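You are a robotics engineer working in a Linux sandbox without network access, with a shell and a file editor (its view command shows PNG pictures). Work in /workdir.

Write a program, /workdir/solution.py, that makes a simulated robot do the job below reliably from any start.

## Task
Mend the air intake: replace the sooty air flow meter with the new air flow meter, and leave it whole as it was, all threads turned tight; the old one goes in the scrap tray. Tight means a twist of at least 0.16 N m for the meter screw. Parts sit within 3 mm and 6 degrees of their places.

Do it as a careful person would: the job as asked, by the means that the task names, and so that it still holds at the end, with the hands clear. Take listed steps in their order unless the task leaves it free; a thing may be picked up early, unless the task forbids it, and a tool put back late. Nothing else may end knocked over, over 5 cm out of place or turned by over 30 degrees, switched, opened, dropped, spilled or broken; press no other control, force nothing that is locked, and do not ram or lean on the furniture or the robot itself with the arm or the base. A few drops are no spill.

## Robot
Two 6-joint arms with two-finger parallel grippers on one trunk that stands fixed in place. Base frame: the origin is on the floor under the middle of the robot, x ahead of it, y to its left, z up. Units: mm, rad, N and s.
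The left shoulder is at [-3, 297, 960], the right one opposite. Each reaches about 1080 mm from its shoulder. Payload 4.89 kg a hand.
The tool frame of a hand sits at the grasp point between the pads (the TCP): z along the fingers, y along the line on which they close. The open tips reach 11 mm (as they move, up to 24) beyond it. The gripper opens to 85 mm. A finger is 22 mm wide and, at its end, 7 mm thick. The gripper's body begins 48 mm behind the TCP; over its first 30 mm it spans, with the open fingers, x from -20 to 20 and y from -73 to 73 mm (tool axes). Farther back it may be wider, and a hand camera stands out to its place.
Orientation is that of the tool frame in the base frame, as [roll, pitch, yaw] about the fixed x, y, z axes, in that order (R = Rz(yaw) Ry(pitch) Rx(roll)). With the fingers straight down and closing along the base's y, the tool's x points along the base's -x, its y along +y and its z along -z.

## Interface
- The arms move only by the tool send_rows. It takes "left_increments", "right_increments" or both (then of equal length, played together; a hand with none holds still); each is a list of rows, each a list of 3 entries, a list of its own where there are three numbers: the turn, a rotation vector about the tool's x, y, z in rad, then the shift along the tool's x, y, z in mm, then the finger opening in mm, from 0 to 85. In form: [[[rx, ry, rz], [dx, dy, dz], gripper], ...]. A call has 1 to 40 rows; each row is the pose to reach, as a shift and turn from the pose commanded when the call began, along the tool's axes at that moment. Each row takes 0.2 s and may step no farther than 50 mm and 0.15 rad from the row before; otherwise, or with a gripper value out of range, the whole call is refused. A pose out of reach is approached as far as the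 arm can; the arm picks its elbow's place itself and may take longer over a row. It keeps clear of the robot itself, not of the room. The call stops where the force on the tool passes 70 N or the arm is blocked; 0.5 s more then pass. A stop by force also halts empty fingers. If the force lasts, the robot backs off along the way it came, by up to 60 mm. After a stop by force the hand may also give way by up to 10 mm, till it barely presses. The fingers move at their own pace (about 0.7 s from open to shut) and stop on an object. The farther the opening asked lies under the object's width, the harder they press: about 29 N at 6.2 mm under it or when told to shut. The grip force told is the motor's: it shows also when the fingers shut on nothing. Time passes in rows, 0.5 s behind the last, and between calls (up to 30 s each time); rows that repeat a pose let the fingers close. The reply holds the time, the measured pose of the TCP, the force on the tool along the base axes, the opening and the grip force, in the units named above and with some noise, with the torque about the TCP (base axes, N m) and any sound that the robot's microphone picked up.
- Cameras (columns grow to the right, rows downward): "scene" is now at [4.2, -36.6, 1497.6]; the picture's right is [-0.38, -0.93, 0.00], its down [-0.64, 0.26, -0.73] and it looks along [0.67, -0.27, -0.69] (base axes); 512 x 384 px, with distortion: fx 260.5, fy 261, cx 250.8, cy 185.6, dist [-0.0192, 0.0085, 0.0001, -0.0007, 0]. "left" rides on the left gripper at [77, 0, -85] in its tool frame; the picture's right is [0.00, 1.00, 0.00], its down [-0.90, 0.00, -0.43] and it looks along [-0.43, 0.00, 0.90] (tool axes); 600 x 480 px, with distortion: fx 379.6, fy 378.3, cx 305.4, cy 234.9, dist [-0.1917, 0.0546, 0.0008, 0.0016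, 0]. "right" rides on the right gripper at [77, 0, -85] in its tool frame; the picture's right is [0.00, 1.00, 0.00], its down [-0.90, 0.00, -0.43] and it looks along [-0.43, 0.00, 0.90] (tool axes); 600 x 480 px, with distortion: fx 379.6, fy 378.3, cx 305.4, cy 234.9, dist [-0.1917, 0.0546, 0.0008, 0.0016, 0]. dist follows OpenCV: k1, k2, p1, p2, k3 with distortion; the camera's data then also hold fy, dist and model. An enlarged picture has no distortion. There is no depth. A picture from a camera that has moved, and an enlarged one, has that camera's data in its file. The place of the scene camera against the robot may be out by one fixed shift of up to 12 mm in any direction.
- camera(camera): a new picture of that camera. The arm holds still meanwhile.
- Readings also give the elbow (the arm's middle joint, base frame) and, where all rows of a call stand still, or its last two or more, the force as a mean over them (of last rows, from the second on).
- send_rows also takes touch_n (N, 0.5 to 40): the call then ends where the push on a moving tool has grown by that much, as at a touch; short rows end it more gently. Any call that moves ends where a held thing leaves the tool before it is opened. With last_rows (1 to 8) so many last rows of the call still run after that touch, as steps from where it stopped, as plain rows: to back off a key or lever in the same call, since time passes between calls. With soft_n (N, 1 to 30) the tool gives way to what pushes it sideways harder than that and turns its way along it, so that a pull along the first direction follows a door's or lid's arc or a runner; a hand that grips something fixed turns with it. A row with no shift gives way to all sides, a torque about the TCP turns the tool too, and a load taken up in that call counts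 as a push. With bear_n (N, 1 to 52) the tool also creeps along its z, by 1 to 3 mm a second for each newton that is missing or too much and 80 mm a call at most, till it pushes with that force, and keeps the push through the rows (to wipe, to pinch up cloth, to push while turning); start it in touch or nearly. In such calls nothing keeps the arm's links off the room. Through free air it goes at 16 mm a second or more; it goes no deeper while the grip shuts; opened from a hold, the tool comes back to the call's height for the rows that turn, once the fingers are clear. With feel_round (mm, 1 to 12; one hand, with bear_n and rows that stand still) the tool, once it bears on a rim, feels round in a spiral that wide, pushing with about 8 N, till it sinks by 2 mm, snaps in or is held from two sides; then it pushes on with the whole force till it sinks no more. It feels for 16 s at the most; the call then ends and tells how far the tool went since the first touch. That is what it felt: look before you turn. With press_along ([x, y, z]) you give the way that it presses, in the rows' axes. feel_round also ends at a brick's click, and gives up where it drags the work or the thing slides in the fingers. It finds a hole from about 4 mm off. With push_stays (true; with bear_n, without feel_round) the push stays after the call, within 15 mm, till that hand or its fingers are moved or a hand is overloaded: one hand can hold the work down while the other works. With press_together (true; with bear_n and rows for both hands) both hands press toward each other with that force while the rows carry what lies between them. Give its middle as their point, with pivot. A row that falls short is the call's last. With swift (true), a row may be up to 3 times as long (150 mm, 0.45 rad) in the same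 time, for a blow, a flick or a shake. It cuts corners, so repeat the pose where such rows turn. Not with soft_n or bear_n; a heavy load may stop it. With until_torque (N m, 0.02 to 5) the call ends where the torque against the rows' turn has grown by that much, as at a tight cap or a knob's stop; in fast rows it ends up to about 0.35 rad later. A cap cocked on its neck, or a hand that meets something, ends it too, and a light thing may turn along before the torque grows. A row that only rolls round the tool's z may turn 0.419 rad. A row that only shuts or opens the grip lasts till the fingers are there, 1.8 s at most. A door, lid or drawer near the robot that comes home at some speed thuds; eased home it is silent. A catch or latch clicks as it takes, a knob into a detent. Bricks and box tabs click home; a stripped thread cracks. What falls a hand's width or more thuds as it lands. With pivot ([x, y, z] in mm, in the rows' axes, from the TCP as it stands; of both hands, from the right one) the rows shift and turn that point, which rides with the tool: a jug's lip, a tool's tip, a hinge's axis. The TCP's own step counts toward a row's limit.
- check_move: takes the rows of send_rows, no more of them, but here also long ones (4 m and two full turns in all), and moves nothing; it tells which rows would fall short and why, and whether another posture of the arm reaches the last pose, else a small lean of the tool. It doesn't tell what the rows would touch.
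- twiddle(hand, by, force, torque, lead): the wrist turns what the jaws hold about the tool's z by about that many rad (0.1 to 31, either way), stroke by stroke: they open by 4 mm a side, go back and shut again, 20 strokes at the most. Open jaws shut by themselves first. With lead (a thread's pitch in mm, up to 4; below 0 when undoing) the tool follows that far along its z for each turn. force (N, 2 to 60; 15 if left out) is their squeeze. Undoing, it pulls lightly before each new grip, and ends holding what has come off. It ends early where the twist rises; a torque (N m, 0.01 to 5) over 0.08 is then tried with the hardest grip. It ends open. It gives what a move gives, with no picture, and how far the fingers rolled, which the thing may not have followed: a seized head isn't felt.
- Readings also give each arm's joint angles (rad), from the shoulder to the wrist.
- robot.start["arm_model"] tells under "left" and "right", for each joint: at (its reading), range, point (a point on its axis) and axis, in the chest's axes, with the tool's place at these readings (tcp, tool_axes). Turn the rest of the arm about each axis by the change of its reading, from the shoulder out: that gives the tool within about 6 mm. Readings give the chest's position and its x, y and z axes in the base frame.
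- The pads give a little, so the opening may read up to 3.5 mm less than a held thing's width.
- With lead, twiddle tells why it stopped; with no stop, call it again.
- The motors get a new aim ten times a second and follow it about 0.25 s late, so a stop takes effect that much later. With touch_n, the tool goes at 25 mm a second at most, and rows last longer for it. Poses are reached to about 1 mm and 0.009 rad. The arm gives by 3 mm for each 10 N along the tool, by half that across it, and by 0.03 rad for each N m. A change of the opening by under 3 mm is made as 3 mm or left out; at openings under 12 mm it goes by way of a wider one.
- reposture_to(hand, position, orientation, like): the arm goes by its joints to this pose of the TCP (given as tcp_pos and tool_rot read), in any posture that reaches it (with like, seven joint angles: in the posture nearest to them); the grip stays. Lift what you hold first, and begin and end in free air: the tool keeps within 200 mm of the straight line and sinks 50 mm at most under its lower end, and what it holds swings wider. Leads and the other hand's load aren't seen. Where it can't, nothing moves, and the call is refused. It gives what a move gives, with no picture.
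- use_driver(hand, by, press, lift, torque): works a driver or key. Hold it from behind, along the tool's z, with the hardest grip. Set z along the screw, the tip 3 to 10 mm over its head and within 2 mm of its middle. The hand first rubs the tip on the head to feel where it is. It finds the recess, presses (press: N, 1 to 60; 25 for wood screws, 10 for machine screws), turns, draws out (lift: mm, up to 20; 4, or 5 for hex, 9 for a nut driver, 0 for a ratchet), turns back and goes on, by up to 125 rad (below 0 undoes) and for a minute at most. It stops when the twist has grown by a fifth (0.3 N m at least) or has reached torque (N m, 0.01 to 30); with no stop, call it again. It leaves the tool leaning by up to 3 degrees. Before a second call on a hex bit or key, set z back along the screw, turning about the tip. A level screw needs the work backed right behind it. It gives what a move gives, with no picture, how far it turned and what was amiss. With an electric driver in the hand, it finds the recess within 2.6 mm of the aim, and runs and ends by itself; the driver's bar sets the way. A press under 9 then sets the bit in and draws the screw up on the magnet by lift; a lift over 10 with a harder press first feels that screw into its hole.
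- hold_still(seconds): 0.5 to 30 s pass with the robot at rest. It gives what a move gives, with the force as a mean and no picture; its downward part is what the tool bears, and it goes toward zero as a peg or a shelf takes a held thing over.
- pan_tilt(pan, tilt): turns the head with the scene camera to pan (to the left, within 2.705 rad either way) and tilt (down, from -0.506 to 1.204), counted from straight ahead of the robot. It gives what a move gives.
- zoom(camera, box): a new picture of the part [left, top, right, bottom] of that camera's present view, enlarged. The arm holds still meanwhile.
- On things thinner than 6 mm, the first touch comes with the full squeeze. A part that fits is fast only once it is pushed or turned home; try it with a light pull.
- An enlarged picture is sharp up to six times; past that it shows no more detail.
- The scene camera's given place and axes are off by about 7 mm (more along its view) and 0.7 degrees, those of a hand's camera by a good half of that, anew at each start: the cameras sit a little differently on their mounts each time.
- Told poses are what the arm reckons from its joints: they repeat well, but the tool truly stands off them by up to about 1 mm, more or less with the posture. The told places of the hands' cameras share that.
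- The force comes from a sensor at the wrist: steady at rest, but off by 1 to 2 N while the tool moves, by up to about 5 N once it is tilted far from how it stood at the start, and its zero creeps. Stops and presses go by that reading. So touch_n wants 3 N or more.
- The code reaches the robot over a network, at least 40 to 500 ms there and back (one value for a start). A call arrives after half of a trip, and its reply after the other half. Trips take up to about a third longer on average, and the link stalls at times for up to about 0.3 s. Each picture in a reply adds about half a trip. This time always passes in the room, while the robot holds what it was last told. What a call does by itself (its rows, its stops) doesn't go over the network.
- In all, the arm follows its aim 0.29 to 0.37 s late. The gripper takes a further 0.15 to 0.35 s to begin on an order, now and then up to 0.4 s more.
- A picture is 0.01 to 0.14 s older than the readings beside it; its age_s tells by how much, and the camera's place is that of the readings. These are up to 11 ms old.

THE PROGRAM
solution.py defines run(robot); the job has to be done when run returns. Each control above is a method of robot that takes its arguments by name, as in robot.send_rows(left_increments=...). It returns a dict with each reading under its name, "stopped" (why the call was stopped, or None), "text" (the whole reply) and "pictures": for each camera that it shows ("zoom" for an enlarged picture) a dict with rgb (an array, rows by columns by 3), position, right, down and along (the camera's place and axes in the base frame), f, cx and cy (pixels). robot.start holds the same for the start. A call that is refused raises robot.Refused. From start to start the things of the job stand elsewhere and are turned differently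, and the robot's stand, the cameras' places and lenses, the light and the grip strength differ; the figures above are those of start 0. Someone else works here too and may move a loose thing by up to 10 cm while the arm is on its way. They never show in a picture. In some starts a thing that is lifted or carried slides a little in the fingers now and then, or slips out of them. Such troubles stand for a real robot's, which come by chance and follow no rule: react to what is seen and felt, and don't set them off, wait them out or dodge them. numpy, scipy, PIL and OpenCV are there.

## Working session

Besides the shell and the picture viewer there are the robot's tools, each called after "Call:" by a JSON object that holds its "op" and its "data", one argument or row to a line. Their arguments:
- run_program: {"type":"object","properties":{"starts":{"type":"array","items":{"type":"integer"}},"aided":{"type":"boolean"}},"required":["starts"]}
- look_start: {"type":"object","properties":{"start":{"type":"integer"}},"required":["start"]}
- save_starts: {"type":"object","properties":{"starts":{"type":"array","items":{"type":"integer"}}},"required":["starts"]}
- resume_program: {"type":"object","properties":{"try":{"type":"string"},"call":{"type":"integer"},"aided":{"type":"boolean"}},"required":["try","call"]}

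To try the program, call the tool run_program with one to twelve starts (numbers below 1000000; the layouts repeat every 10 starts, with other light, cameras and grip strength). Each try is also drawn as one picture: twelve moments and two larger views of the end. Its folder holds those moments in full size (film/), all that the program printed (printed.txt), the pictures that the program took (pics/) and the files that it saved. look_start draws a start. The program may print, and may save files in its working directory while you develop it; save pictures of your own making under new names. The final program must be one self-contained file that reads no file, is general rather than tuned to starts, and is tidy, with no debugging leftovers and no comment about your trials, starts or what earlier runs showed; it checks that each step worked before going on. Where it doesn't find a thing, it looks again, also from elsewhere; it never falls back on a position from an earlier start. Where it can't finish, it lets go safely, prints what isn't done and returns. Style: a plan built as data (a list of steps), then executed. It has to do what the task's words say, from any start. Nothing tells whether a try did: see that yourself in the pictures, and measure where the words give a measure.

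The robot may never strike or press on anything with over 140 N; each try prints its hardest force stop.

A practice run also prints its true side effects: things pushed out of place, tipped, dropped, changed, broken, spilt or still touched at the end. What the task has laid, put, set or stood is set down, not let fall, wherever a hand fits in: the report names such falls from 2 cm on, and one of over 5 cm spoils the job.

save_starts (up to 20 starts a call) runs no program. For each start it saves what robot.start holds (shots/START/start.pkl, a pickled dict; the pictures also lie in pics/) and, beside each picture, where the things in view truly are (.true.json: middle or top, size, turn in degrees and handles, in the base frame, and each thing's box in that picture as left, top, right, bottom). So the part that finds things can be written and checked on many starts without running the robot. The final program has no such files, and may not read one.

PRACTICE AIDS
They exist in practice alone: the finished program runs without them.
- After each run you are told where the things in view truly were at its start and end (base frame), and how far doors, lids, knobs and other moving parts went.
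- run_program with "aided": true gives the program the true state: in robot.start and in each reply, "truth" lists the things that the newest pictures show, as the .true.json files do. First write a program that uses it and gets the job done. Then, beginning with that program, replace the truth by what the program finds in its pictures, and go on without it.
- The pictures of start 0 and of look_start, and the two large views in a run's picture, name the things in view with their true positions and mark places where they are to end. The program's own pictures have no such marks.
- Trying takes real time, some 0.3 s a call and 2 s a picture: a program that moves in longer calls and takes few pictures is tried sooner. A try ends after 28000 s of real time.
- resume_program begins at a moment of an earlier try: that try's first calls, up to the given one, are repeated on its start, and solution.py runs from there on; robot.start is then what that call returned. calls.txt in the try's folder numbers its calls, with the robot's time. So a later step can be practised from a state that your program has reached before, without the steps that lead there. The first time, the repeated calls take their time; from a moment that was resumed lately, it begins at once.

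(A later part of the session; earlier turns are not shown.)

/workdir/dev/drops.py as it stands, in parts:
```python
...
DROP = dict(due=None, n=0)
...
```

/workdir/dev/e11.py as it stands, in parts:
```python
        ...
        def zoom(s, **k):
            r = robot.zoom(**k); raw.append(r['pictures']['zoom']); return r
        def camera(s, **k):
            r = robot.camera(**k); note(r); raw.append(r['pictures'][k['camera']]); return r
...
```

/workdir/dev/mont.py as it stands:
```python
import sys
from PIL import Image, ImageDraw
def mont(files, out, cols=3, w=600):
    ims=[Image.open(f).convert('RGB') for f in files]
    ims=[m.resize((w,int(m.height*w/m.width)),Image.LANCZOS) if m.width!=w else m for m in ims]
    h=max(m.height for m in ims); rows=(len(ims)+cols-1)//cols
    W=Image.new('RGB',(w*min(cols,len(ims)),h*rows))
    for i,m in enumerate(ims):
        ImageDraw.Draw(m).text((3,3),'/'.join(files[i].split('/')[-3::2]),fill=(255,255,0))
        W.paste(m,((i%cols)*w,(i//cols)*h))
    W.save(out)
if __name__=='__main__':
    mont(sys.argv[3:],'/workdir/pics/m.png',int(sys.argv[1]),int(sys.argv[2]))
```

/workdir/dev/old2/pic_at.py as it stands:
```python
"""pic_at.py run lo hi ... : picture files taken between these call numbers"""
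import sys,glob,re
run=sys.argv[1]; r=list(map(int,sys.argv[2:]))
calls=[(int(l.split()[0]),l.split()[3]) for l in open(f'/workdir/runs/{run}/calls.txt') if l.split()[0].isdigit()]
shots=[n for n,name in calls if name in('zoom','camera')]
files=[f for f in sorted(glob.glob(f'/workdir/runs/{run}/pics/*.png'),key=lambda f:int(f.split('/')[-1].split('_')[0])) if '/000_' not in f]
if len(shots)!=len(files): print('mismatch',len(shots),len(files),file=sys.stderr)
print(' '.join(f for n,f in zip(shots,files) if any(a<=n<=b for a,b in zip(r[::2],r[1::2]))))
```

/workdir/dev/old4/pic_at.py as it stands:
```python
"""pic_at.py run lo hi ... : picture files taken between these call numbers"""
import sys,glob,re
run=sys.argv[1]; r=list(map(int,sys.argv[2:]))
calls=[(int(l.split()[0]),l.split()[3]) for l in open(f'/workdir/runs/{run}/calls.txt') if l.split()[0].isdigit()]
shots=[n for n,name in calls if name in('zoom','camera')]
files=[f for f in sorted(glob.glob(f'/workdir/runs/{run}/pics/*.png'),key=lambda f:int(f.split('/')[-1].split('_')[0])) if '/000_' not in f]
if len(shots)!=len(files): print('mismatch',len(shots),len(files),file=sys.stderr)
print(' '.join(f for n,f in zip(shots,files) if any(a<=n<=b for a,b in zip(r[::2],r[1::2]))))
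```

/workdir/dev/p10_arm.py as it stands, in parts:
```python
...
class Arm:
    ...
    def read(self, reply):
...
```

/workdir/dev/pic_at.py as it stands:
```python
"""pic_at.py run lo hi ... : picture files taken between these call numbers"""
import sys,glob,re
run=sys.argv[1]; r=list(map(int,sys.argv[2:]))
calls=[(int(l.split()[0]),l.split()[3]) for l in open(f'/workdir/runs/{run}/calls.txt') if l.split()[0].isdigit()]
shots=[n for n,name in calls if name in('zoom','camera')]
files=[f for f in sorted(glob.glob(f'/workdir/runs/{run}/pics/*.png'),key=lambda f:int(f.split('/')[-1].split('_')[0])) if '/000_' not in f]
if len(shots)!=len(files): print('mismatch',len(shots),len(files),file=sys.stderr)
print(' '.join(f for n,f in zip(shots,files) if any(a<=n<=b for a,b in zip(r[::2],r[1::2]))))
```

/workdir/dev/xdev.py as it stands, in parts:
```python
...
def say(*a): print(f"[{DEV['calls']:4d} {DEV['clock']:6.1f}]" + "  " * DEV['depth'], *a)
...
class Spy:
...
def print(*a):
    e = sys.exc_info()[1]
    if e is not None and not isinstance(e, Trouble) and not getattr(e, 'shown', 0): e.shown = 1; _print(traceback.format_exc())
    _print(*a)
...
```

View /workdir/pics/m.png

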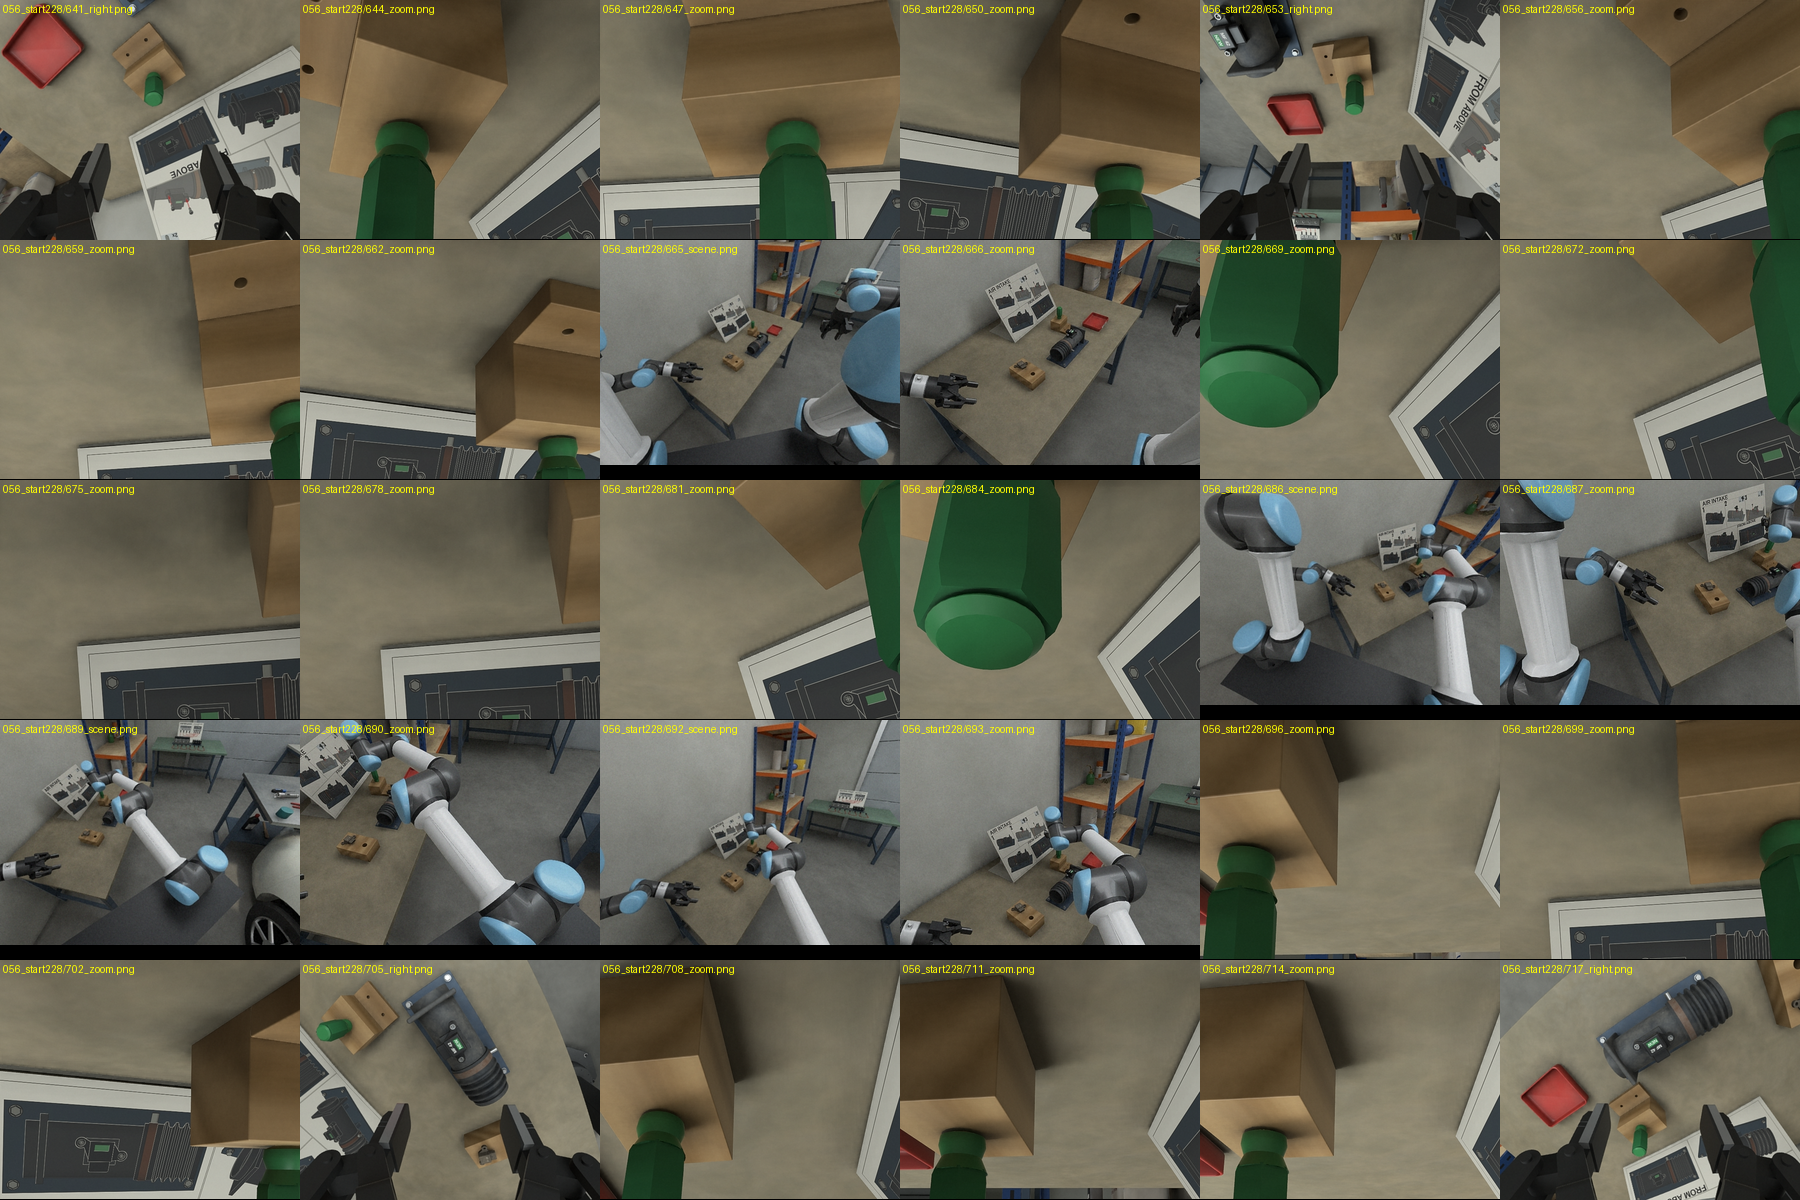

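```bash
cd /workdir/runs; python3 - <<'EOF'
import glob,re
for f in sorted(glob.glob('0[3-5][0-9]_*/printed.txt')):
    L=open(f).read().splitlines()
    for i,l in enumerate(L):
        if 'slipped out of the fingers' in l and not l.startswith('['):
            ctx=L[max(0,i-6):i]
            if any('TEST DROP' in c for c in ctx): continue
            pos=next((re.search(r'p=\[([^\]]*)\]',c).group(1) for c in L[i+1:i+4] if 'grip' in c and 'p=[' in c),'?')
            fnd=next((c for c in L[i+1:i+30] if 'find_loose' in c or 'find_near' in c),'')
            fnd=re.sub(r'^\[[^\]]*\]\s*','',fnd)[:75]
            prev=[re.sub(r'^\[[^\]]*\]\s*','',c).split()[0] for c in ctx if 'RAISED' in c]
            print(f[:12],l.split(':')[0][:22].ljust(22),l.split(': the ')[1][:9],'|',pos,'|',','.join(prev),'|',fnd)
EOF
```

```text
032_start52/ stand the new meter in new meter | ? | feel | find_loose [new meter] -> P([892.02  50.72 764.83] y-91.0 t67.6)  cpu 3.2
036_start58/ undo the second screw  driver sl | ? |  | find_loose [driver] -> P([ 587.06 -105.08  754.8 ] y-101.2 t90.8)  cpu 2.4
037_start62/ stand the new meter in new meter | ? | lay_handier | find_loose RAISED the new meter is not to be found
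038_start62/ push the new meter hom new meter |  820.5 -113.3  878.4 |  | find_loose RAISED the new meter is not to be found
038_start71/ push the new meter hom new meter |  738.6 -189.9  889.9 |  | find_loose RAISED the new meter is not to be found
038_start78/ push the new meter hom new meter | 580.4  -3.1 903.8 |  | find_loose [new meter] -> P([544.96  55.75 755.51] y69.6 t81.3)  cpu 2.8
043_start80/ fetch the driver       driver sl |  434.9   18.8 1000.9 | pass_driver | find_loose [driver] -> P([507.86  63.46 866.58] y122.2 t179.9)  cpu 2.7
043_start81/ stand the driver in it driver sl | 523.3 129.5 990.2 | pass_driver | find_loose [driver] -> P([359.78 183.38 755.51] y-101.1 t90.4)  cpu 2.8
043_start84/ stand the new meter in new meter | 521.6 -60.  821.9 | lay_handier | find_loose [new meter] -> P([595.08 -45.74 761.67] y138.6 t71.6)  cpu 2.8
043_start84/ stand the driver in it driver sl | 482.1  85.9 904.5 | feel,pass_driver | find_loose [driver] -> P([641.68 131.82 756.73] y78.2 t91.4)  cpu 3.2
043_start85/ undo the first screw   driver sl | 516.8 -30.1 885.3 |  | find_loose [driver] -> P([483.46   3.74 754.44] y88.9 t90.3)  cpu 2.7
043_start85/ undo the first screw   driver sl | 517.1 -29.  884.7 |  | find_loose [driver] -> P([481.99   3.56 754.72] y109.1 t90.3)  cpu 2.4
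043_start85/ stand the driver in it driver sl |  580.9  -55.8 1001.  |  | find_loose [driver] -> P([500.03  18.96 754.27] y-164.6 t89.8)  cpu 2.3
043_start86/ undo the first screw   driver sl | 569.2 -98.8 914.7 |  | find_loose [driver] -> P([465.79  -8.59 755.23] y53.1 t90.2)  cpu 2.4
043_start86/ lay the old meter in t old meter |  961.9 -485.8  883.7 |  | find_loose [old meter] -> P([1015.77 -499.25  760.29] y-165.6 t81.2)  cpu 2
043_start88/ undo the first screw   driver sl |  752.8 -187.6  971.2 |  | find_loose [driver] -> P([861.65 101.6  754.25] y-162.1 t90.4)  cpu 2.4
044_start80/ fetch the driver       driver sl | 442.1  15.6 999.1 | pass_driver | find_loose [driver] -> P([742.54  86.9  755.25] y-157.9 t90.5)  cpu 2.6
046_start90/ fetch the driver       driver sl |  904.4 -255.2  949.7 | pass_driver | find_loose [driver] -> P([ 952.47 -433.88  754.82] y-17.4 t90.9)  cpu 2.7
046_start95/ fetch the driver       driver sl | 594.5 108.6 908.6 | feel,pass_driver | find_loose [driver] -> P([493.31 143.21 755.  ] y11.5 t90.4)  cpu 5.3
046_start95/ stand the driver in it driver sl |  952.3 -301.2  945.4 |  | find_loose [driver] -> P([ 829.47 -195.4   754.68] y-116.3 t90.1)  cpu 2.9
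046_start95/ stand the driver in it driver sl |  863.3 -168.2  836.4 | feel | find_loose [driver] -> P([ 785.44 -130.02  754.52] y-113.0 t90.1)  cpu 2.8
046_start95/ stand the driver in it driver sl |  699.   -15.9 1000.1 |  | find_loose [driver] -> P([663.19 138.73 755.26] y-130.6 t90.5)  cpu 2.9
046_start99/ move the first screw t driver sl | 638.5 -28.1 946.4 |  | find_loose [driver] -> P([529.13 105.02 754.58] y179.4 t90.2)  cpu 2.5
046_start99/ move the first screw t driver sl | 613.    9.4 885.3 |  | find_loose [driver] -> P([627.12  36.44 754.83] y-43.5 t90.5)  cpu 2.4
046_start99/ lay the old meter in t old meter |  885.8 -445.9  892.4 |  | find_loose RAISED the old meter is not to be found
047_start202 stand the new meter in new meter | 578.2   7.2 810.1 | lay_handier | find_loose [new meter] -> P([570.65  20.32 763.01] y81.0 t66.0)  cpu 4.7
047_start202 stand the new meter in new meter | 443.6 138.  855.6 | feel | find_loose [new meter] -> P([476.5  145.83 753.1 ] y104.3 t81.4)  cpu 5.0
047_start202 park the second screw  screw sli | 746.   24.  846.6 | insert_screw | find_near [new meter] -> P([749.42  -5.32 789.01] y119.5 t0.0)  
050_start107 drive the second screw driver sl | 660.   54.9 942.7 |  | find_loose [driver] -> P([553.95 132.5  753.11] y175.2 t89.8)  cpu 3.6
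051_start100 drive the first screw  driver sl | 495.9 -47.6 884.1 |  | find_loose [driver] -> P([429.18 -34.86 754.52] y118.3 t90.1)  cpu 3.1
051_start100 drive the first screw  driver sl |  754.6 -219.6  971.4 |  | find_loose [driver] -> P([ 658.05 -141.22  754.56] y-173.3 t89.9)  cpu 2.9
051_start100 drive the first screw  driver sl |  671.8 -252.8  814.3 | feel | find_loose [driver] -> P([ 665.11 -127.41  755.16] y175.9 t90.4)  cpu 3.0
051_start109 stand the driver in it driver sl | 445.   50.6 993.  | pass_driver | find_loose [driver] -> P([ 554.78 -268.95  754.4 ] y40.8 t90.2)  cpu 3.2
051_start118 undo the second screw  driver sl | 614.   17.7 944.8 |  | find_loose [driver] -> P([584.58  58.04 803.77] y-138.4 t89.9)  cpu 3.2
051_start118 stand the driver in it driver sl |  937.7 -190.1  944.4 |  | find_loose [driver] -> P([839.27 -48.7  754.36] y-131.0 t90.2)  cpu 3.3
051_start118 stand the driver in it driver sl |  989.1 -237.5  940.9 |  | find_loose [driver] -> P([ 912.46 -175.4   814.49] y-130.5 t90.3)  cpu 6.0
055_start213 fetch the driver       driver sl |  852.  -187.9  999.7 | pass_driver | find_loose [driver] -> P([1050.23 -234.91  752.86] y-131.0 t90.0)  cpu 2.8
055_start215 fetch the driver       driver sl | 445.3  48.8 913.9 | feel,pass_driver | find_loose [driver] -> P([405.63 -51.56 755.  ] y-17.5 t90.3)  cpu 2.9
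055_start215 undo the first screw   driver sl | 567.1 -68.  946.6 |  | find_loose [driver] -> P([536.75  56.21 753.62] y-88.2 t89.8)  cpu 2.7
055_start215 undo the first screw   driver sl | 430.5 -86.1 905.  | pass_driver | find_loose [driver] -> P([ 501.33 -154.31  756.49] y135.2 t90.3)  cpu 2.6
056_start220 fetch the driver       driver sl | 565.1 -26.9 817.8 | feel | find_loose [driver] -> P([601.47  -0.48 754.1 ] y124.9 t90.2)  cpu 3.1
056_start220 undo the second screw  driver sl | 555.4 -83.4 943.5 |  | find_loose [driver] -> P([475.37  40.54 754.4 ] y91.4 t90.3)  cpu 3.4
056_start222 fetch the driver       driver sl | 670.5 175.3 991.8 | pass_driver | find_loose [driver] -> P([700.59  29.36 754.25] y156.2 t90.1)  cpu 3.1
056_start222 stand the old meter in old meter | 788.2  45.8 834.7 | feel | find_loose [old meter] -> P([796.71  51.61 790.33] y-42.9 t1.5)  cpu 6.5
056_start225 stand the driver in it driver sl | 584.4 -54.  999.8 |  | find_loose [driver] -> P([ 510.44 -129.23  754.16] y171.0 t90.3)  cpu 2.7
056_start229 stand the new meter in new meter |  604.  -147.9  846.1 | feel | find_loose [new meter] -> P([ 600.78 -136.63  789.95] y-164.6 t1.0)  cpu 5.
```

```bash
cd /workdir/runs; python3 ../dev/mont.py 6 300 $(python3 ../dev/pic_at.py 056_start224 607 701 | tr ' ' '\n' | head -24)
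```

```text
(no output)
```

View /workdir/pics/m.png

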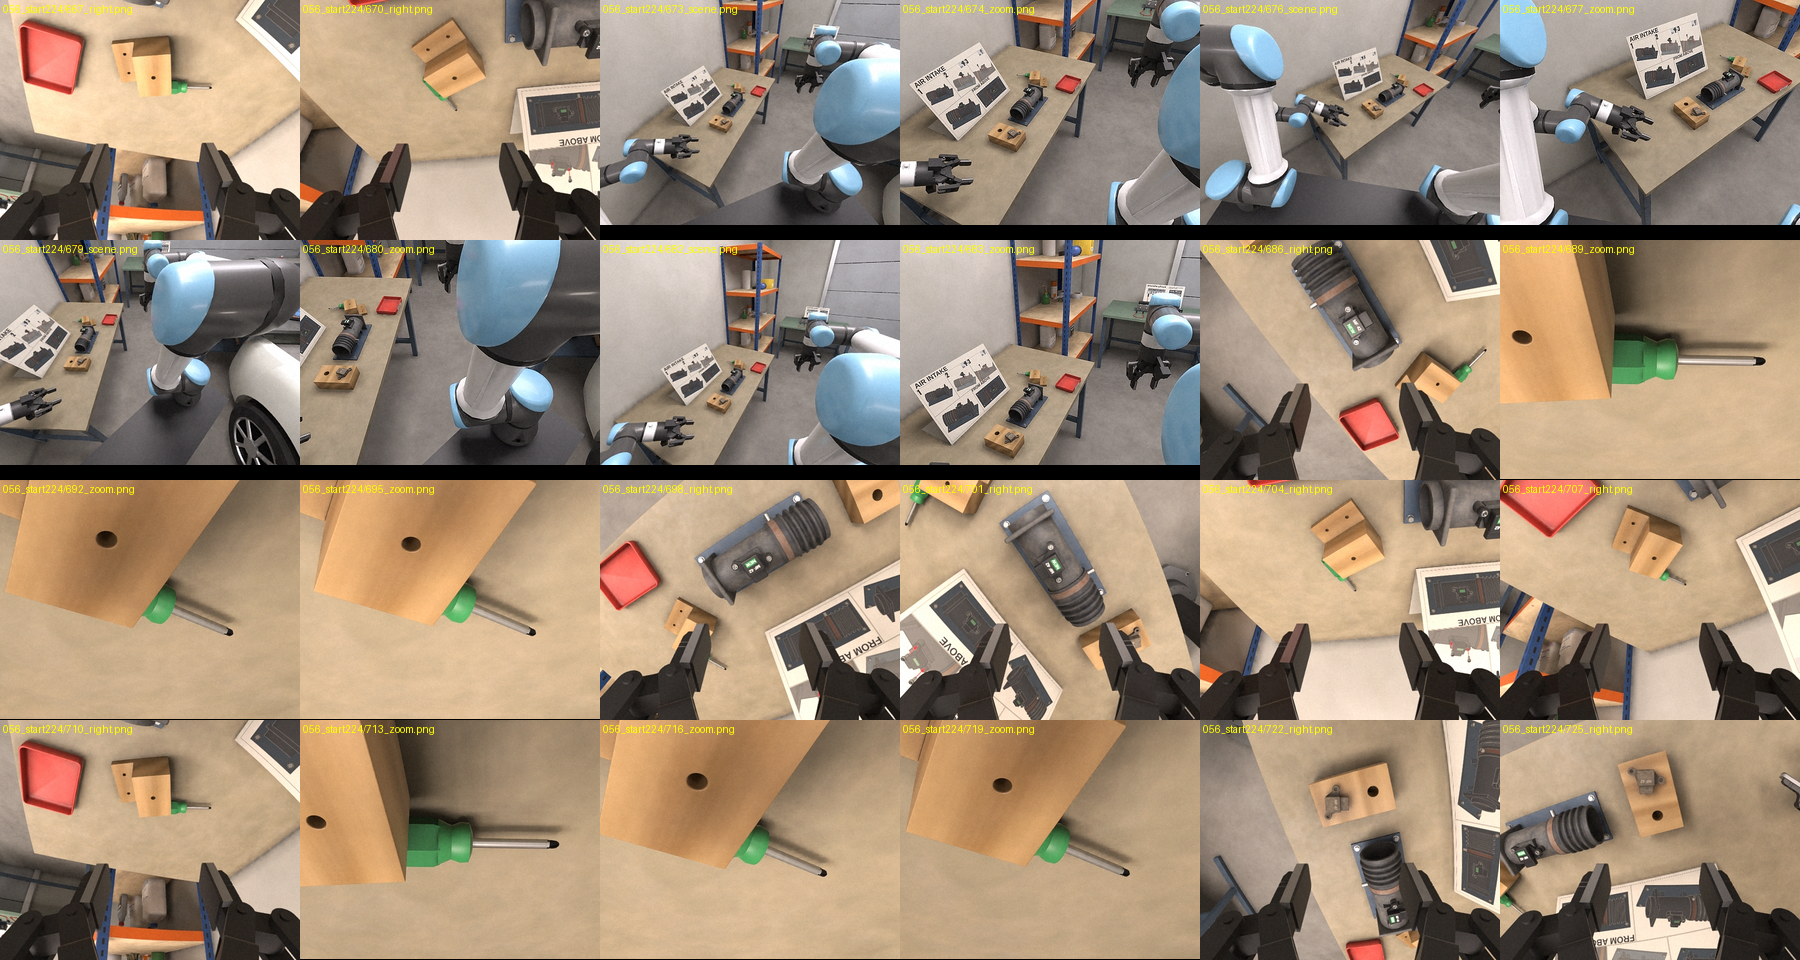

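```bash
cd /workdir/runs; sed -n 330,362p 056_start238/printed.txt | cut -c1-190; echo; sed -n 195,290p 056_start234/printed.txt | grep -v "shares\|let_go\|   grip" | cut -c1-230; grep -n "def fit_outline" -A62 ../dev/p30_shape.py
```

```text
[ 563  999.3]   TEST DROP driver P([549.7 -36.8 906. ] y128.8 t156.5)
[ 563  999.3] pass_driver RAISED the driver slipped out of the fingers
drive the first screw tight: the driver slipped out of the fingers
[ 565 1002.7]   grip [14.00] -> 14.00 r p=[549.7 -36.8 906. ] f=[ 0.2 -1.2  0.3] m=[ 0.13  0.02 -0.01] w=14.0 q5=1.17 
[ 566 1004.2]   grip [60.00] -> 60.50 r p=[549.7 -36.8 906. ] f=[ 0.2 -0.9  0.1] m=[ 0.11  0.02 -0.02] w=60.5 q5=1.17 
[ 566 1004.2] recover [] -> None  
[ 581 1018.5] find_loose [driver] -> P([543.84 345.95 751.79] y-123.9 t89.3)  cpu 3.2
[ 581 1018.5]      shares [0.79, 0.65, 0.78, 0.49, 0.43, 0.43]
[ 581 1018.5] choose_grasp  -> G(w30.5 z[ 0.  1. -0.] y[-1.  0.  0.])  
[ 584 1025.2]   still_there [driver] -> True  
[ 584 1025.2]        shares [0.88]
[ 585 1028.4]   feel [P([628.45 289.32 768.32] y146.1 t179.0), 6.00, 5.00] -> 0.08 r p=[628.5 289.6 768.4] f=[0.  0.6 0.2] m=[-0.07  0.03  0.  ] w=44.3 q5=1.34 
[ 586 1030.4]   grip [0.00] -> 30.80 r p=[628.5 289.6 768.5] f=[-0.3  0.2  0.5] m=[-0.02  0.01 -0.01] w=30.8 q5=1.35 
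[ 586 1030.4] take [driver, G(w30.5 z[ 0.  1. -0.] y[-1.  0.  0.])] -> None  
[ 587 1034.6] feel [P([628.47 289.44 853.38] y146.1 t179.0), 15.00, 5.00] -> 0.48 r p=[628.8 289.7 852.9] f=[-0.3  0.9 -0.7] m=[-0.11 -0.02 -0.03] w=30.8 q5=1.35 
[ 588 1034.6] see_handle [] -> P([101.26  -0.74  15.31] y-90.2 t89.9)  
[ 592 1044.6]   place_for_load  -> P([525.47 166.86 804.95] y-60.0 t0.0)  
[ 596 1051.2]   see_handle [] -> P([101.28  -0.55  15.54] y-90.2 t89.8)  
[ 599 1056.0]   feel [P([512.13 159.15 906.83] y-150.0 t90.0), 6.00, 5.00] -> 3.27 r p=[512.2 159.1 910.1] f=[ 2.  -2.  -4.9] m=[ 0.32 -0.5   0.34] w=30.8 q5=0.00 
[ 599 1056.0] pass_driver RAISED the driver met the left fingers
drive the first screw tight: the driver met the left fingers
[ 600 1058.1] recover [] -> None  
drive the first screw tight: there is no bare place over which to look at the driver
[ 601 1060.6] recover [] -> None  
drive the first screw tight: there is no bare place over which to look at the driver
[ 602 1063.1] recover [] -> None  
drive the first screw tight: there is no bare place over which to look at the driver
[ 603 1065.6] recover [] -> None  
drive the first screw tight: there is no bare place over which to look at the driver
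[ 603 1065.6] FAILED drive the first screw tight
[ 603 1065.6] end
..............................................................................................................................................................................................

[ 332  592.4] TEST DROP old meter P([637.2 -99.  889.8] y-150.3 t179.9)
stand the old meter in the meter stand: the old meter slipped out of the fingers
[ 335  597.2] recover [] -> None  
[ 350  615.0]   find_loose [old meter] -> P([ 658.54 -229.89  758.2 ] y-40.3 t179.9)  cpu 5.6
[ 350  615.0] find_near [old meter] -> P([ 658.54 -229.89  758.2 ] y-40.3 t179.9)  cpu 5.6
[ 350  615.0] choose_grasp RAISED the hand cannot get at the old meter
[ 350  615.0] choose_grasp  -> G(w16.0 z[ 0.42 -0.56  0.72] y[-0.8 -0.6  0. ])  cpu 6.5
[ 353  630.2]   still_there [old meter] -> True  
[ 354  633.4]   feel [P([ 645.2  -232.82  800.14] y-167.3 t135.7), 6.00, 5.00] -> -0.74 r p=[ 645.5 -232.8  799.4] f=[ 2.2 -1.2  1.6] m=[0.1  0.38 0.16] w=30.4 q5=-0.13 
[ 355  634.9] take [old meter, G(w16.0 z[ 0.42 -0.56  0.72] y[-0.8 -0.6  0. ])] -> None  
[ 356  639.0] feel [P([ 645.33 -232.81  884.84] y-167.2 t135.7), 15.00, 5.00] -> -0.06 r p=[ 645.3 -232.7  884.9] f=[ 2.6 -0.5  1. ] m=[0.04 0.43 0.09] w=16.8 q5=-0.13 
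[ 356  639.0] place_for_load  -> None  
[ 356  639.0]   place_for_load  -> None  
[ 356  639.0]   place_for_load  -> None  
[ 356  639.0]   place_for_load  -> None  
[ 356  639.0]   place_for_load  -> P([509.53 -39.55 771.61] y-114.6 t111.8)  
[ 359  646.7]        stop: stopped in row 17 (right hand): the force on the tool changed by as much as was asked; the commanded pose now lies on the row's line, as far along as the tool g
[ 359  646.7]   feel [P([531.84 -64.48 791.13] y141.3 t155.1), 5.00, 2.50] -> 7.58 r p=[532.  -63.9 798.7] f=[-0.2  0.3  0.9] m=[-0.11 -0.06  0.02] w=16.8 q5=0.92 
[ 361  649.8] lay_handier [] -> None  
[ 376  664.7]   find_loose [old meter] -> P([516.37 -21.07 758.22] y168.2 t179.7)  cpu 5.5
[ 376  664.7] find_near [old meter] -> P([516.37 -21.07 758.22] y168.2 t179.7)  cpu 5.7
[ 376  664.7] choose_grasp RAISED the hand cannot get at the old meter
[ 376  664.7] choose_grasp  -> G(w16.0 z[0.56 0.42 0.72] y[-0.6  0.8 -0. ])  cpu 5.4
[ 379  677.9]   still_there [old meter] -> True  
[ 380  681.1]   feel [P([525.11 -31.4  800.21] y131.4 t135.9), 6.00, 5.00] -> -0.56 r p=[524.5 -31.3 799.9] f=[-0.5  0.8  0.6] m=[-0.16 -0.07  0.06] w=31.2 q5=0.91 
[ 381  682.6] take [old meter, G(w16.0 z[0.56 0.42 0.72] y[-0.6  0.8 -0. ])] -> None  
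[ 382  686.7] feel [P([524.84 -31.36 885.1 ] y131.5 t135.9), 15.00, 5.00] -> 0.10 r p=[524.7 -31.5 885. ] f=[-1.4  0.8  0.1] m=[-0.17 -0.12 -0.05] w=16.8 q5=0.91 
[ 382  686.7] place_for_load  -> None  
[ 382  686.7]   place_for_load  -> None  
[ 382  686.7]   place_for_load  -> None  
[ 382  686.7]   place_for_load  -> None  
[ 382  686.7]   place_for_load  -> P([546.07   8.87 769.52] y-65.4 t111.8)  
[ 385  694.9]        stop: stopped in row 17 (right hand): the force on the tool changed by as much as was asked; the commanded pose now lies on the row's line, as far along as the tool g
[ 385  694.9]   feel [P([520.83 -13.79 789.03] y-128.7 t155.1), 5.00, 2.50] -> 9.07 r p=[521.2 -14.3 798.1] f=[ 2.1 -0.4  1.2] m=[0.04 0.33 0.08] w=16.8 q5=-0.36 
[ 387  697.8] lay_handier [] -> None  
[ 402  714.3]   find_loose [old meter] -> P([539.61   0.17 761.35] y-24.3 t70.9)  cpu 5.3
[ 402  714.3] find_near [old meter] -> P([539.61   0.17 761.35] y-24.3 t70.9)  cpu 5.6
[ 402  714.3] choose_grasp RAISED the hand cannot get at the old meter
[ 402  714.3] choose_grasp  -> G(w6.2 z[0.39 0.92 0.  ] y[0. 0. 1.])  
[ 405  722.4]   still_there [old meter] -> True  
[ 406  725.4]   feel [P([528.12   0.37 798.03] y138.7 t137.0), 6.00, 5.00] -> -0.09 r p=[527.7   0.5 798.1] f=[0.7 1.  1.1] m=[-0.23  0.1   0.14] w=20.4 q5=1.11 
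[ 407  726.6] take [old meter, G(w6.2 z[0.39 0.92 0.  ] y[0. 0. 1.])] -> None  
[ 408  730.8] feel [P([527.91   0.43 883.06] y138.7 t136.9), 15.00, 5.00] -> 0.46 r p=[527.7   0.1 882.6] f=[0.8 1.  0.3] m=[-0.21  0.13  0.12] w=6.0 q5=1.11 
[ 408  730.8] place_for_load  -> None  
[ 408  730.8]   place_for_load  -> None  
[ 408  730.8]   place_for_load  -> P([502.45 -38.38 763.25] y60.0 t68.3)  
[ 411  738.5]        stop: stopped in row 17 (right hand): the force on the tool changed by as much as was asked; the commanded pose now lies on the row's line, as far along as the tool g
[ 411  738.5]   feel [P([485.27 -70.9  767.11] y-128.9 t148.8), 5.00, 2.50] -> 8.39 r p=[485.1 -70.8 775.5] f=[0.9 0.6 2.2] m=[-0.17  0.13  0.09] w=6.0 q5=-0.78 
[ 413  741.5] lay_handier [] -> None  
[ 419  750.9] find_near [old meter] -> P([502.4  -37.42 763.8 ] y60.3 t67.4)  
[ 419  750.9] choose_grasp  -> G(w28.0 z[ 0.    0.26 -0.97] y[-1.  0.  0.])  
[ 422  757.4]   still_there [old meter] -> True  
[ 423  760.4]   feel [P([477.06 -22.87 780.9 ] y-29.3 t127.6), 6.00, 5.00] -> 0.37 r p=[477.2 -22.6 781.5] f=[ 0.1 -2.1  1.1] m=[0.27 0.11 0.19] w=42.0 q5=-1.88 
[ 424  761.8] take [old meter, G(w28.0 z[ 0.    0.26 -0.97] y[-1.  0.  0.])] -> None  
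[ 425  766.0] feel [P([477.12 -22.78 866.21] y-29.4 t127.6), 15.00, 5.00] -> 0.61 r p=[476.9 -23.1 865.6] f=[ 0.3 -1.8  0.2] m=[0.23 0.07 0.15] w=28.1 q5=-1.88 
[ 425  766.0] place_for_load  -> P([635.94 -99.61 790.33] y-60.0 t0.0)  
stand the old meter in the meter stand: the right arm finds no way to [ 632. -102.  894.]
[ 427  771.3]   feel [P([477.07 -22.86 926.06] y-29.4 t127.6), 35.00, 5.00] -> 0.46 r p=[477.4 -22.4 925.6] f=[ 1.3 -2.   0.4] m=[0.25 0.18 0.08] w=28.1 q5=-1.88 
[ 427  771.3] recover [] -> None  
[ 427  771.3]   place_for_load  -> None  
[ 427  771.3]   place_for_load  -> P([502.45 -38.38 763.25] y60.0 t68.3)  
[ 427  771.3] lay_handier RAISED the right arm finds no way to [477. -24. 815.]
stand the old meter in the meter stand: the right arm finds no way to [477. -24. 815.]
[ 428  774.8] recover [] -> None  
[ 428  774.8]   place_for_load  -> None  
[ 428  774.8]   place_for_load  -> P([510.81 -54.59 763.25] y180.0 t68.3)  
[ 430  780.0]      SOUND: heard: thud
[ 431  781.5]   TEST DROP old meter P([497.9 -60.  858.4] y177.8 t145.2)
[ 431  781.5] lay_handier RAISED the old meter slipped out of the fingers
stand the old meter in the meter stand: the old meter slipped out of the fingers
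111:def fit_outline(views, feature, parts, pose, stiff, reaches, least, solids=(), ignored=None, axes=np.eye(3)):
112-    """Move a model till its outline lies on the edges where the feature falls outwards. stiff
113-    holds the expected errors (turns about and shifts along axes; 0 locks one), reaches the search
114-    widths in mm. Returns the pose and the share of the outline that found its edge."""
115-    stiff = np.array(stiff, float)
116-    free = stiff > 0
117-    images = [feature(view) for view in views]
118-    ignored = ignored or [0] * len(views)
119-    first, total, share = pose, np.zeros(6), 0.0
120-    for reach in reaches:
121-        rows, misses, count = [np.zeros((0, 6))], [np.zeros(0)], 0
122-        for view, image, mask in zip(views, images, ignored):
123-            scale = view.scale(pose.p)
124-            world, normals = outline(view, parts, pose, max(3.0, 0.4 * scale), mask)
125-            for solid in solids:
126-                seen = ~solid.hides(view.p, world)
127-                world, normals = world[seen], normals[seen]
128-            if not len(world):
129-                continue
130-            pixels = view.project(world)
131-            offsets, good = find_edges(image, pixels, normals, max(1.5, reach * scale), least)
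132-            pull = np.stack([((view.project(world + 0.1 * e) - pixels) * normals).sum(axis=1) for e in np.eye(3)], -1)
133-            rows.append((np.c_[np.cross(world - pose.p, pull) @ axes, pull @ axes] * 10 / scale)[good])
134-            misses.append(offsets[good] / scale)
135-            count += len(world)
136-        J, miss = np.vstack(rows)[:, free], np.concatenate(misses)
137-        if len(miss) < 8:
138-            return first, 0.0
139-        width = max(reach / 3, 0.5 / scale, 0.1)
140-        hold, step = (3 * width / stiff[free]) ** 2, np.zeros(free.sum())
141-        for _ in range(6):
142-            weight = 1 / (1 + ((miss - J @ step) / width) ** 2)
143-            step = np.linalg.solve(J.T @ (J * weight[:, None]) + np.diag(hold),
144-                                   J.T @ (miss * weight) - hold * total[free])
145-        share = np.sum(np.abs(miss - J @ step) < max(0.4, 1.2 / scale)) / count
146-        total[free] += step
147-        full = np.zeros(6)
148-        full[free] = step
149-        pose = Pose(pose.p + axes @ full[3:], turn(axes @ full[:3]) @ pose.R)
150-    return pose, share
151-
152-
153-def blobs(image, levels, least, most):
154-    """Outlines of the patches that stand by each of the levels above the image's median."""
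155-    areas = []
156-    for level in np.median(image) + np.array(levels):
157-        mask = cv2.morphologyEx((image > level).astype(np.uint8), cv2.MORPH_OPEN, np.ones((2, 2), np.uint8))
158-        for contour in cv2.findContours(mask, cv2.RETR_LIST, cv2.CHAIN_APPROX_SIMPLE)[0]:
159-            area, middle = cv2.contourArea(contour, True), contour[:, 0].mean(axis=0)
160-            if contour.min() < 2 or np.any(contour[:, 0].max(axis=0) > np.array(image.shape[::-1]) - 3):
161-                continue
162-            if least < -area < most and not any(abs(area / a - 1) < 0.06 and np.abs(middle - m).max() < 8 for a, m in areas):
163-                areas.append((area, middle))
164-                yield contour
165-
166-
167-def centroid(mask):
168-    m = cv2.moments(mask, True)
169-    return np.array([m["m10"], m["m01"]]) / max(m["m00"], 1.0), m["m00"]
170-
171-
172-def lay_on_blob(view, contour, parts, level, period, convex):
173-    """The upright pose at which a model best covers a blob, and how well it does (0 to 1).
```

```bash
cd /workdir/runs; grep -n "inspect_screw" 056_*/printed.txt | grep -v "\[\[-*0\. *-*0\.0*3* *-*0\. *\]" | cut -c1-140; sed -n 386,398p 056_start220/calls.txt | cut -c1-100; python3 ../dev/mont.py 3 600 $(python3 ../dev/pic_at.py 056_start220 390 402 | tr ' ' '\n' | head -3); cat ../dev/x_screwslip.py | head -40
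```

```text
056_start220/printed.txt:248:[ 392  762.3]   inspect_screw [] -> [[-0.   -0.35 -0.  ], [2.59 0.   2.04]]  
056_start227/printed.txt:177:[ 310  627.1]   inspect_screw [] -> [[-0.  -0.1 -0. ], [-0.59  0.5  -0.47]]  
056_start229/printed.txt:197:[ 335  600.9]   inspect_screw [] -> [[0.   0.17 0.  ], [-0.24  0.5  -0.19]]  
056_start229/printed.txt:239:[ 401  718.6]   inspect_screw [] -> [[0.   0.17 0.  ], [-0.47  0.25 -0.37]]  
386 749.0 s send_rows
387 752.5 s send_rows
388 754.0 s send_rows
389 756.9 s send_rows
390 757.2 s check_move
391 762.3 s send_rows
392 762.5 s zoom
393 764.6 s send_rows
394 767.7 s send_rows
395 769.2 s send_rows
396 770.9 s send_rows
397 771.2 s check_move
398 777.7 s send_rows
PAD = 0
_travel = Room.travel
def shot(arm, tag):
    JOB.sight.eye.look((arm.tool @ arm.load.in_hand)(-5.0 * UP), 22.0)
    say(tag, 'truth', [(t.get('centre'), t.get('tilt'), t.get('yaw')) for t in DEV['reply'].get('truth', []) if 'screw' in t['name'] and 'meter' in t['name']], 'noted', arm.tool @ arm.load.in_hand, armstate(arm), DEV['reply'].get('right_finger_force'))
def travel_(s, arm, goal, opening=None):
    if arm.load and arm.load.name == 'screw':
        shot(arm, 'before')
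        say('way', s.way_to(arm, goal))
        _travel(s, arm, goal, opening)
        say(DEV['reply']['text'][:900])
        shot(arm, 'after')
    else: _travel(s, arm, goal, opening)
Room.travel = travel_
_ms = Job.move_screw
def ms(s, *a):
    global JOB; JOB = s
    return _ms(s, *a)
PLAN[10] = (PLAN[10][0], ms) + PLAN[10][2:]
```

View /workdir/pics/m.png

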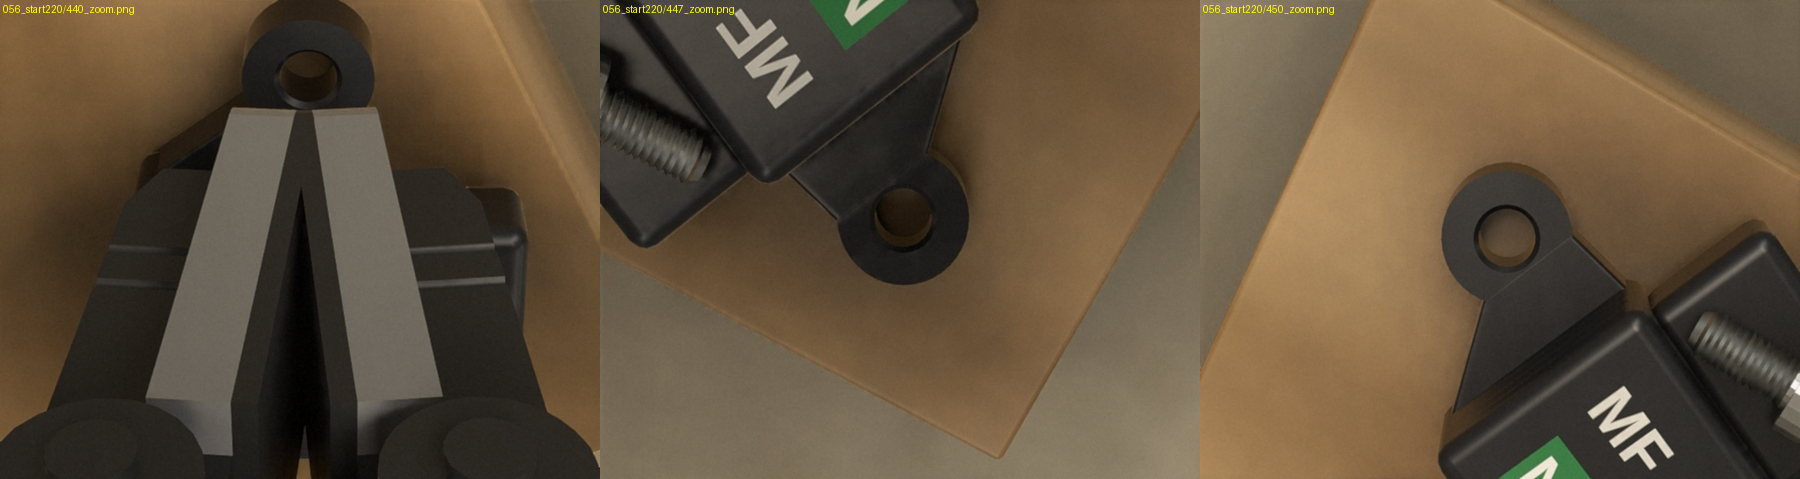

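```bash
cd /workdir/dev; cat build.py | head -40; cat > x7.py <<'EOF'
PAD = 0
def run(robot):
    spy = Spy(robot)
    def rep(tag, r):
        say(tag, r.get('right_tcp_pos'), r.get('right_tool_rot'), 'w', r.get('right_width'), r.get('right_finger_force'), [(t.get('centre'), t.get('tilt'), t.get('yaw')) for t in r.get('truth', []) if 'meter screw' in t['name']])
    say(robot.start['text'][:1200]); rep('start', robot.start)
    rep('cam', spy.camera(camera='right'))
    rep('zoom', spy.zoom(camera='right', box=[200, 270, 410, 470]))
    rep('scene', spy.camera(camera='scene'))
    rep('still', spy.hold_still(seconds=2.0))
    rep('left', spy.camera(camera='left'))
EOF
python3 build.py dev att=30 extra=x7.py
```

```text
"""build.py final | dev [stop=N] [from=runs/xxx:N] [extra=file]"""
import sys, glob, base64, zlib, pickle
src=''.join(open(f).read() for f in sorted(glob.glob('/workdir/dev/p[0-9][0-9]_*.py')))
if sys.argv[1]=='dev':
    o=dict(a.split('=') for a in sys.argv[2:]); res=None
    if 'from' in o:
        d,n=o['from'].split(':'); b=open(f'/workdir/runs/{d}/state{n}.pkl','rb').read(); res=base64.b64encode(zlib.compress(b)).decode(); print('resume', d, 'at call',pickle.loads(b)[1])
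    src+=open('/workdir/dev/xdev.py').read()+f"\nATTEMPTS = {o.get('att',1)}\nSTOP = {o.get('stop',99)}\n"+(open('/workdir/dev/'+o['extra']).read() if 'extra' in o else '')+f"\nRESUME = {res!r}\n"
compile(src,'solution.py','exec'); open('/workdir/solution.py','w').write(src); print(len(src.splitlines()),'lines')
2689 lines
```

Call:
{"op": "resume_program", "data": {
  "try": "056_start220",
  "call": 391,
  "aided": true
}}

```text
start 220: the program ran to its end; ended at 767 s after 5 calls; force stops 0; side effects: meter driver is still touched; meter screw is still touched; picture: runs/057_start220/film.png
truly, at the start (base frame, mm): new air flow meter middle [630.0, -183.0, 777.0], turned 97.0 degrees; meter screw middle [799.0, -248.0, 837.0], turned -45.0 degrees; sooty air flow meter middle [816.0, -265.0, 822.0], turned -45.0 degrees; scrap tray top [926.0, -513.0, 744.0], turned -47.0 degrees; meter stand middle [615.0, -119.0, 765.0], turned -34.0 degrees; leaflet middle [929.0, -25.0, 873.0], turned -29.0 degrees
truly, at the end (base frame, mm): new air flow meter middle [592.0, -151.0, 777.0], turned 120.0 degrees; meter screw middle [604.0, -174.0, 863.0], turned -15.0 degrees; sooty air flow meter middle [816.0, -265.0, 822.0], turned -45.0 degrees; green screwdriver middle [425.0, 23.0, 868.0], turned 180.0 degrees; meter stand middle [616.0, -118.0, 765.0], turned -34.0 degrees; leaflet middle [929.0, -25.0, 873.0], turned -29.0 degrees
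[   0  762.3] clock: 762.3
left_tcp_pos: [425.0, 28.5, 845.0]
left_tool_rot: [-3.14, 1.133, 1.571]
left_contact_force: [-0.8, -1.5, 0.4]
left_moment: [0.12, -0.04, 0.13]
left_width: 5.7
left_finger_force: 20.7
left_joint angles: [0.103, 0.579, 0.0, 2.433, 3.225, 0.45, -1.335]
left_elbow: [291.1, 388.9, 1316.2]
right_tcp_pos: [605.4, -175.6, 847.2]
right_tool_rot: [-3.14, -0.005, -1.049]
right_contact_force: [0.4, 0.3, 0.7]
right_moment: [-0.01, 0.06, 0.01]
right_width: 5.7
right_finger_force: 19.5
right_joint angles: [0.197, 0.447, 0.0, 1.831, 2.279, 1.574, -1.895]
right_elbow: [239.1, -376.9, 1343.0]
right joints allow a turn about the tool's z of: [4.887, -1.047]
chest position: [0.1, 0.2, 960.0]
chest axes: [[1.0, 0.0, 0.0], [0.0, 1.0, 0.0], [0.0, 0.0, 1.0]]
head pan, tilt: [-0.274, 0.784]
[   0  762.3] start [605.4, -175.6, 847.2] [-3.14, -0.005, -1.049] w 5.7 19.5 [([604.0, -174.0, 863.0], 0, -15.0)]
[   1  762.3] cam None None w None None [([604.0, -174.0, 863.0], 0, -15.0)]
[   2  762.3] zoom None None w None None [([604.0, -174.0, 863.0], 0, -15.0)]
[   3  762.3] scene None None w None None [([604.0, -174.0, 863.0], 0, -15.0)]
[   4  766.2] still [605.4, -175.7, 847.2] [3.141, -0.004, -1.051] w 5.7 19.3 [([604.0, -174.0, 863.0], 0, -15.0)]
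[   5  766.2] left None None w None None [([604.0, -174.0, 863.0], 0, -15.0)]
```

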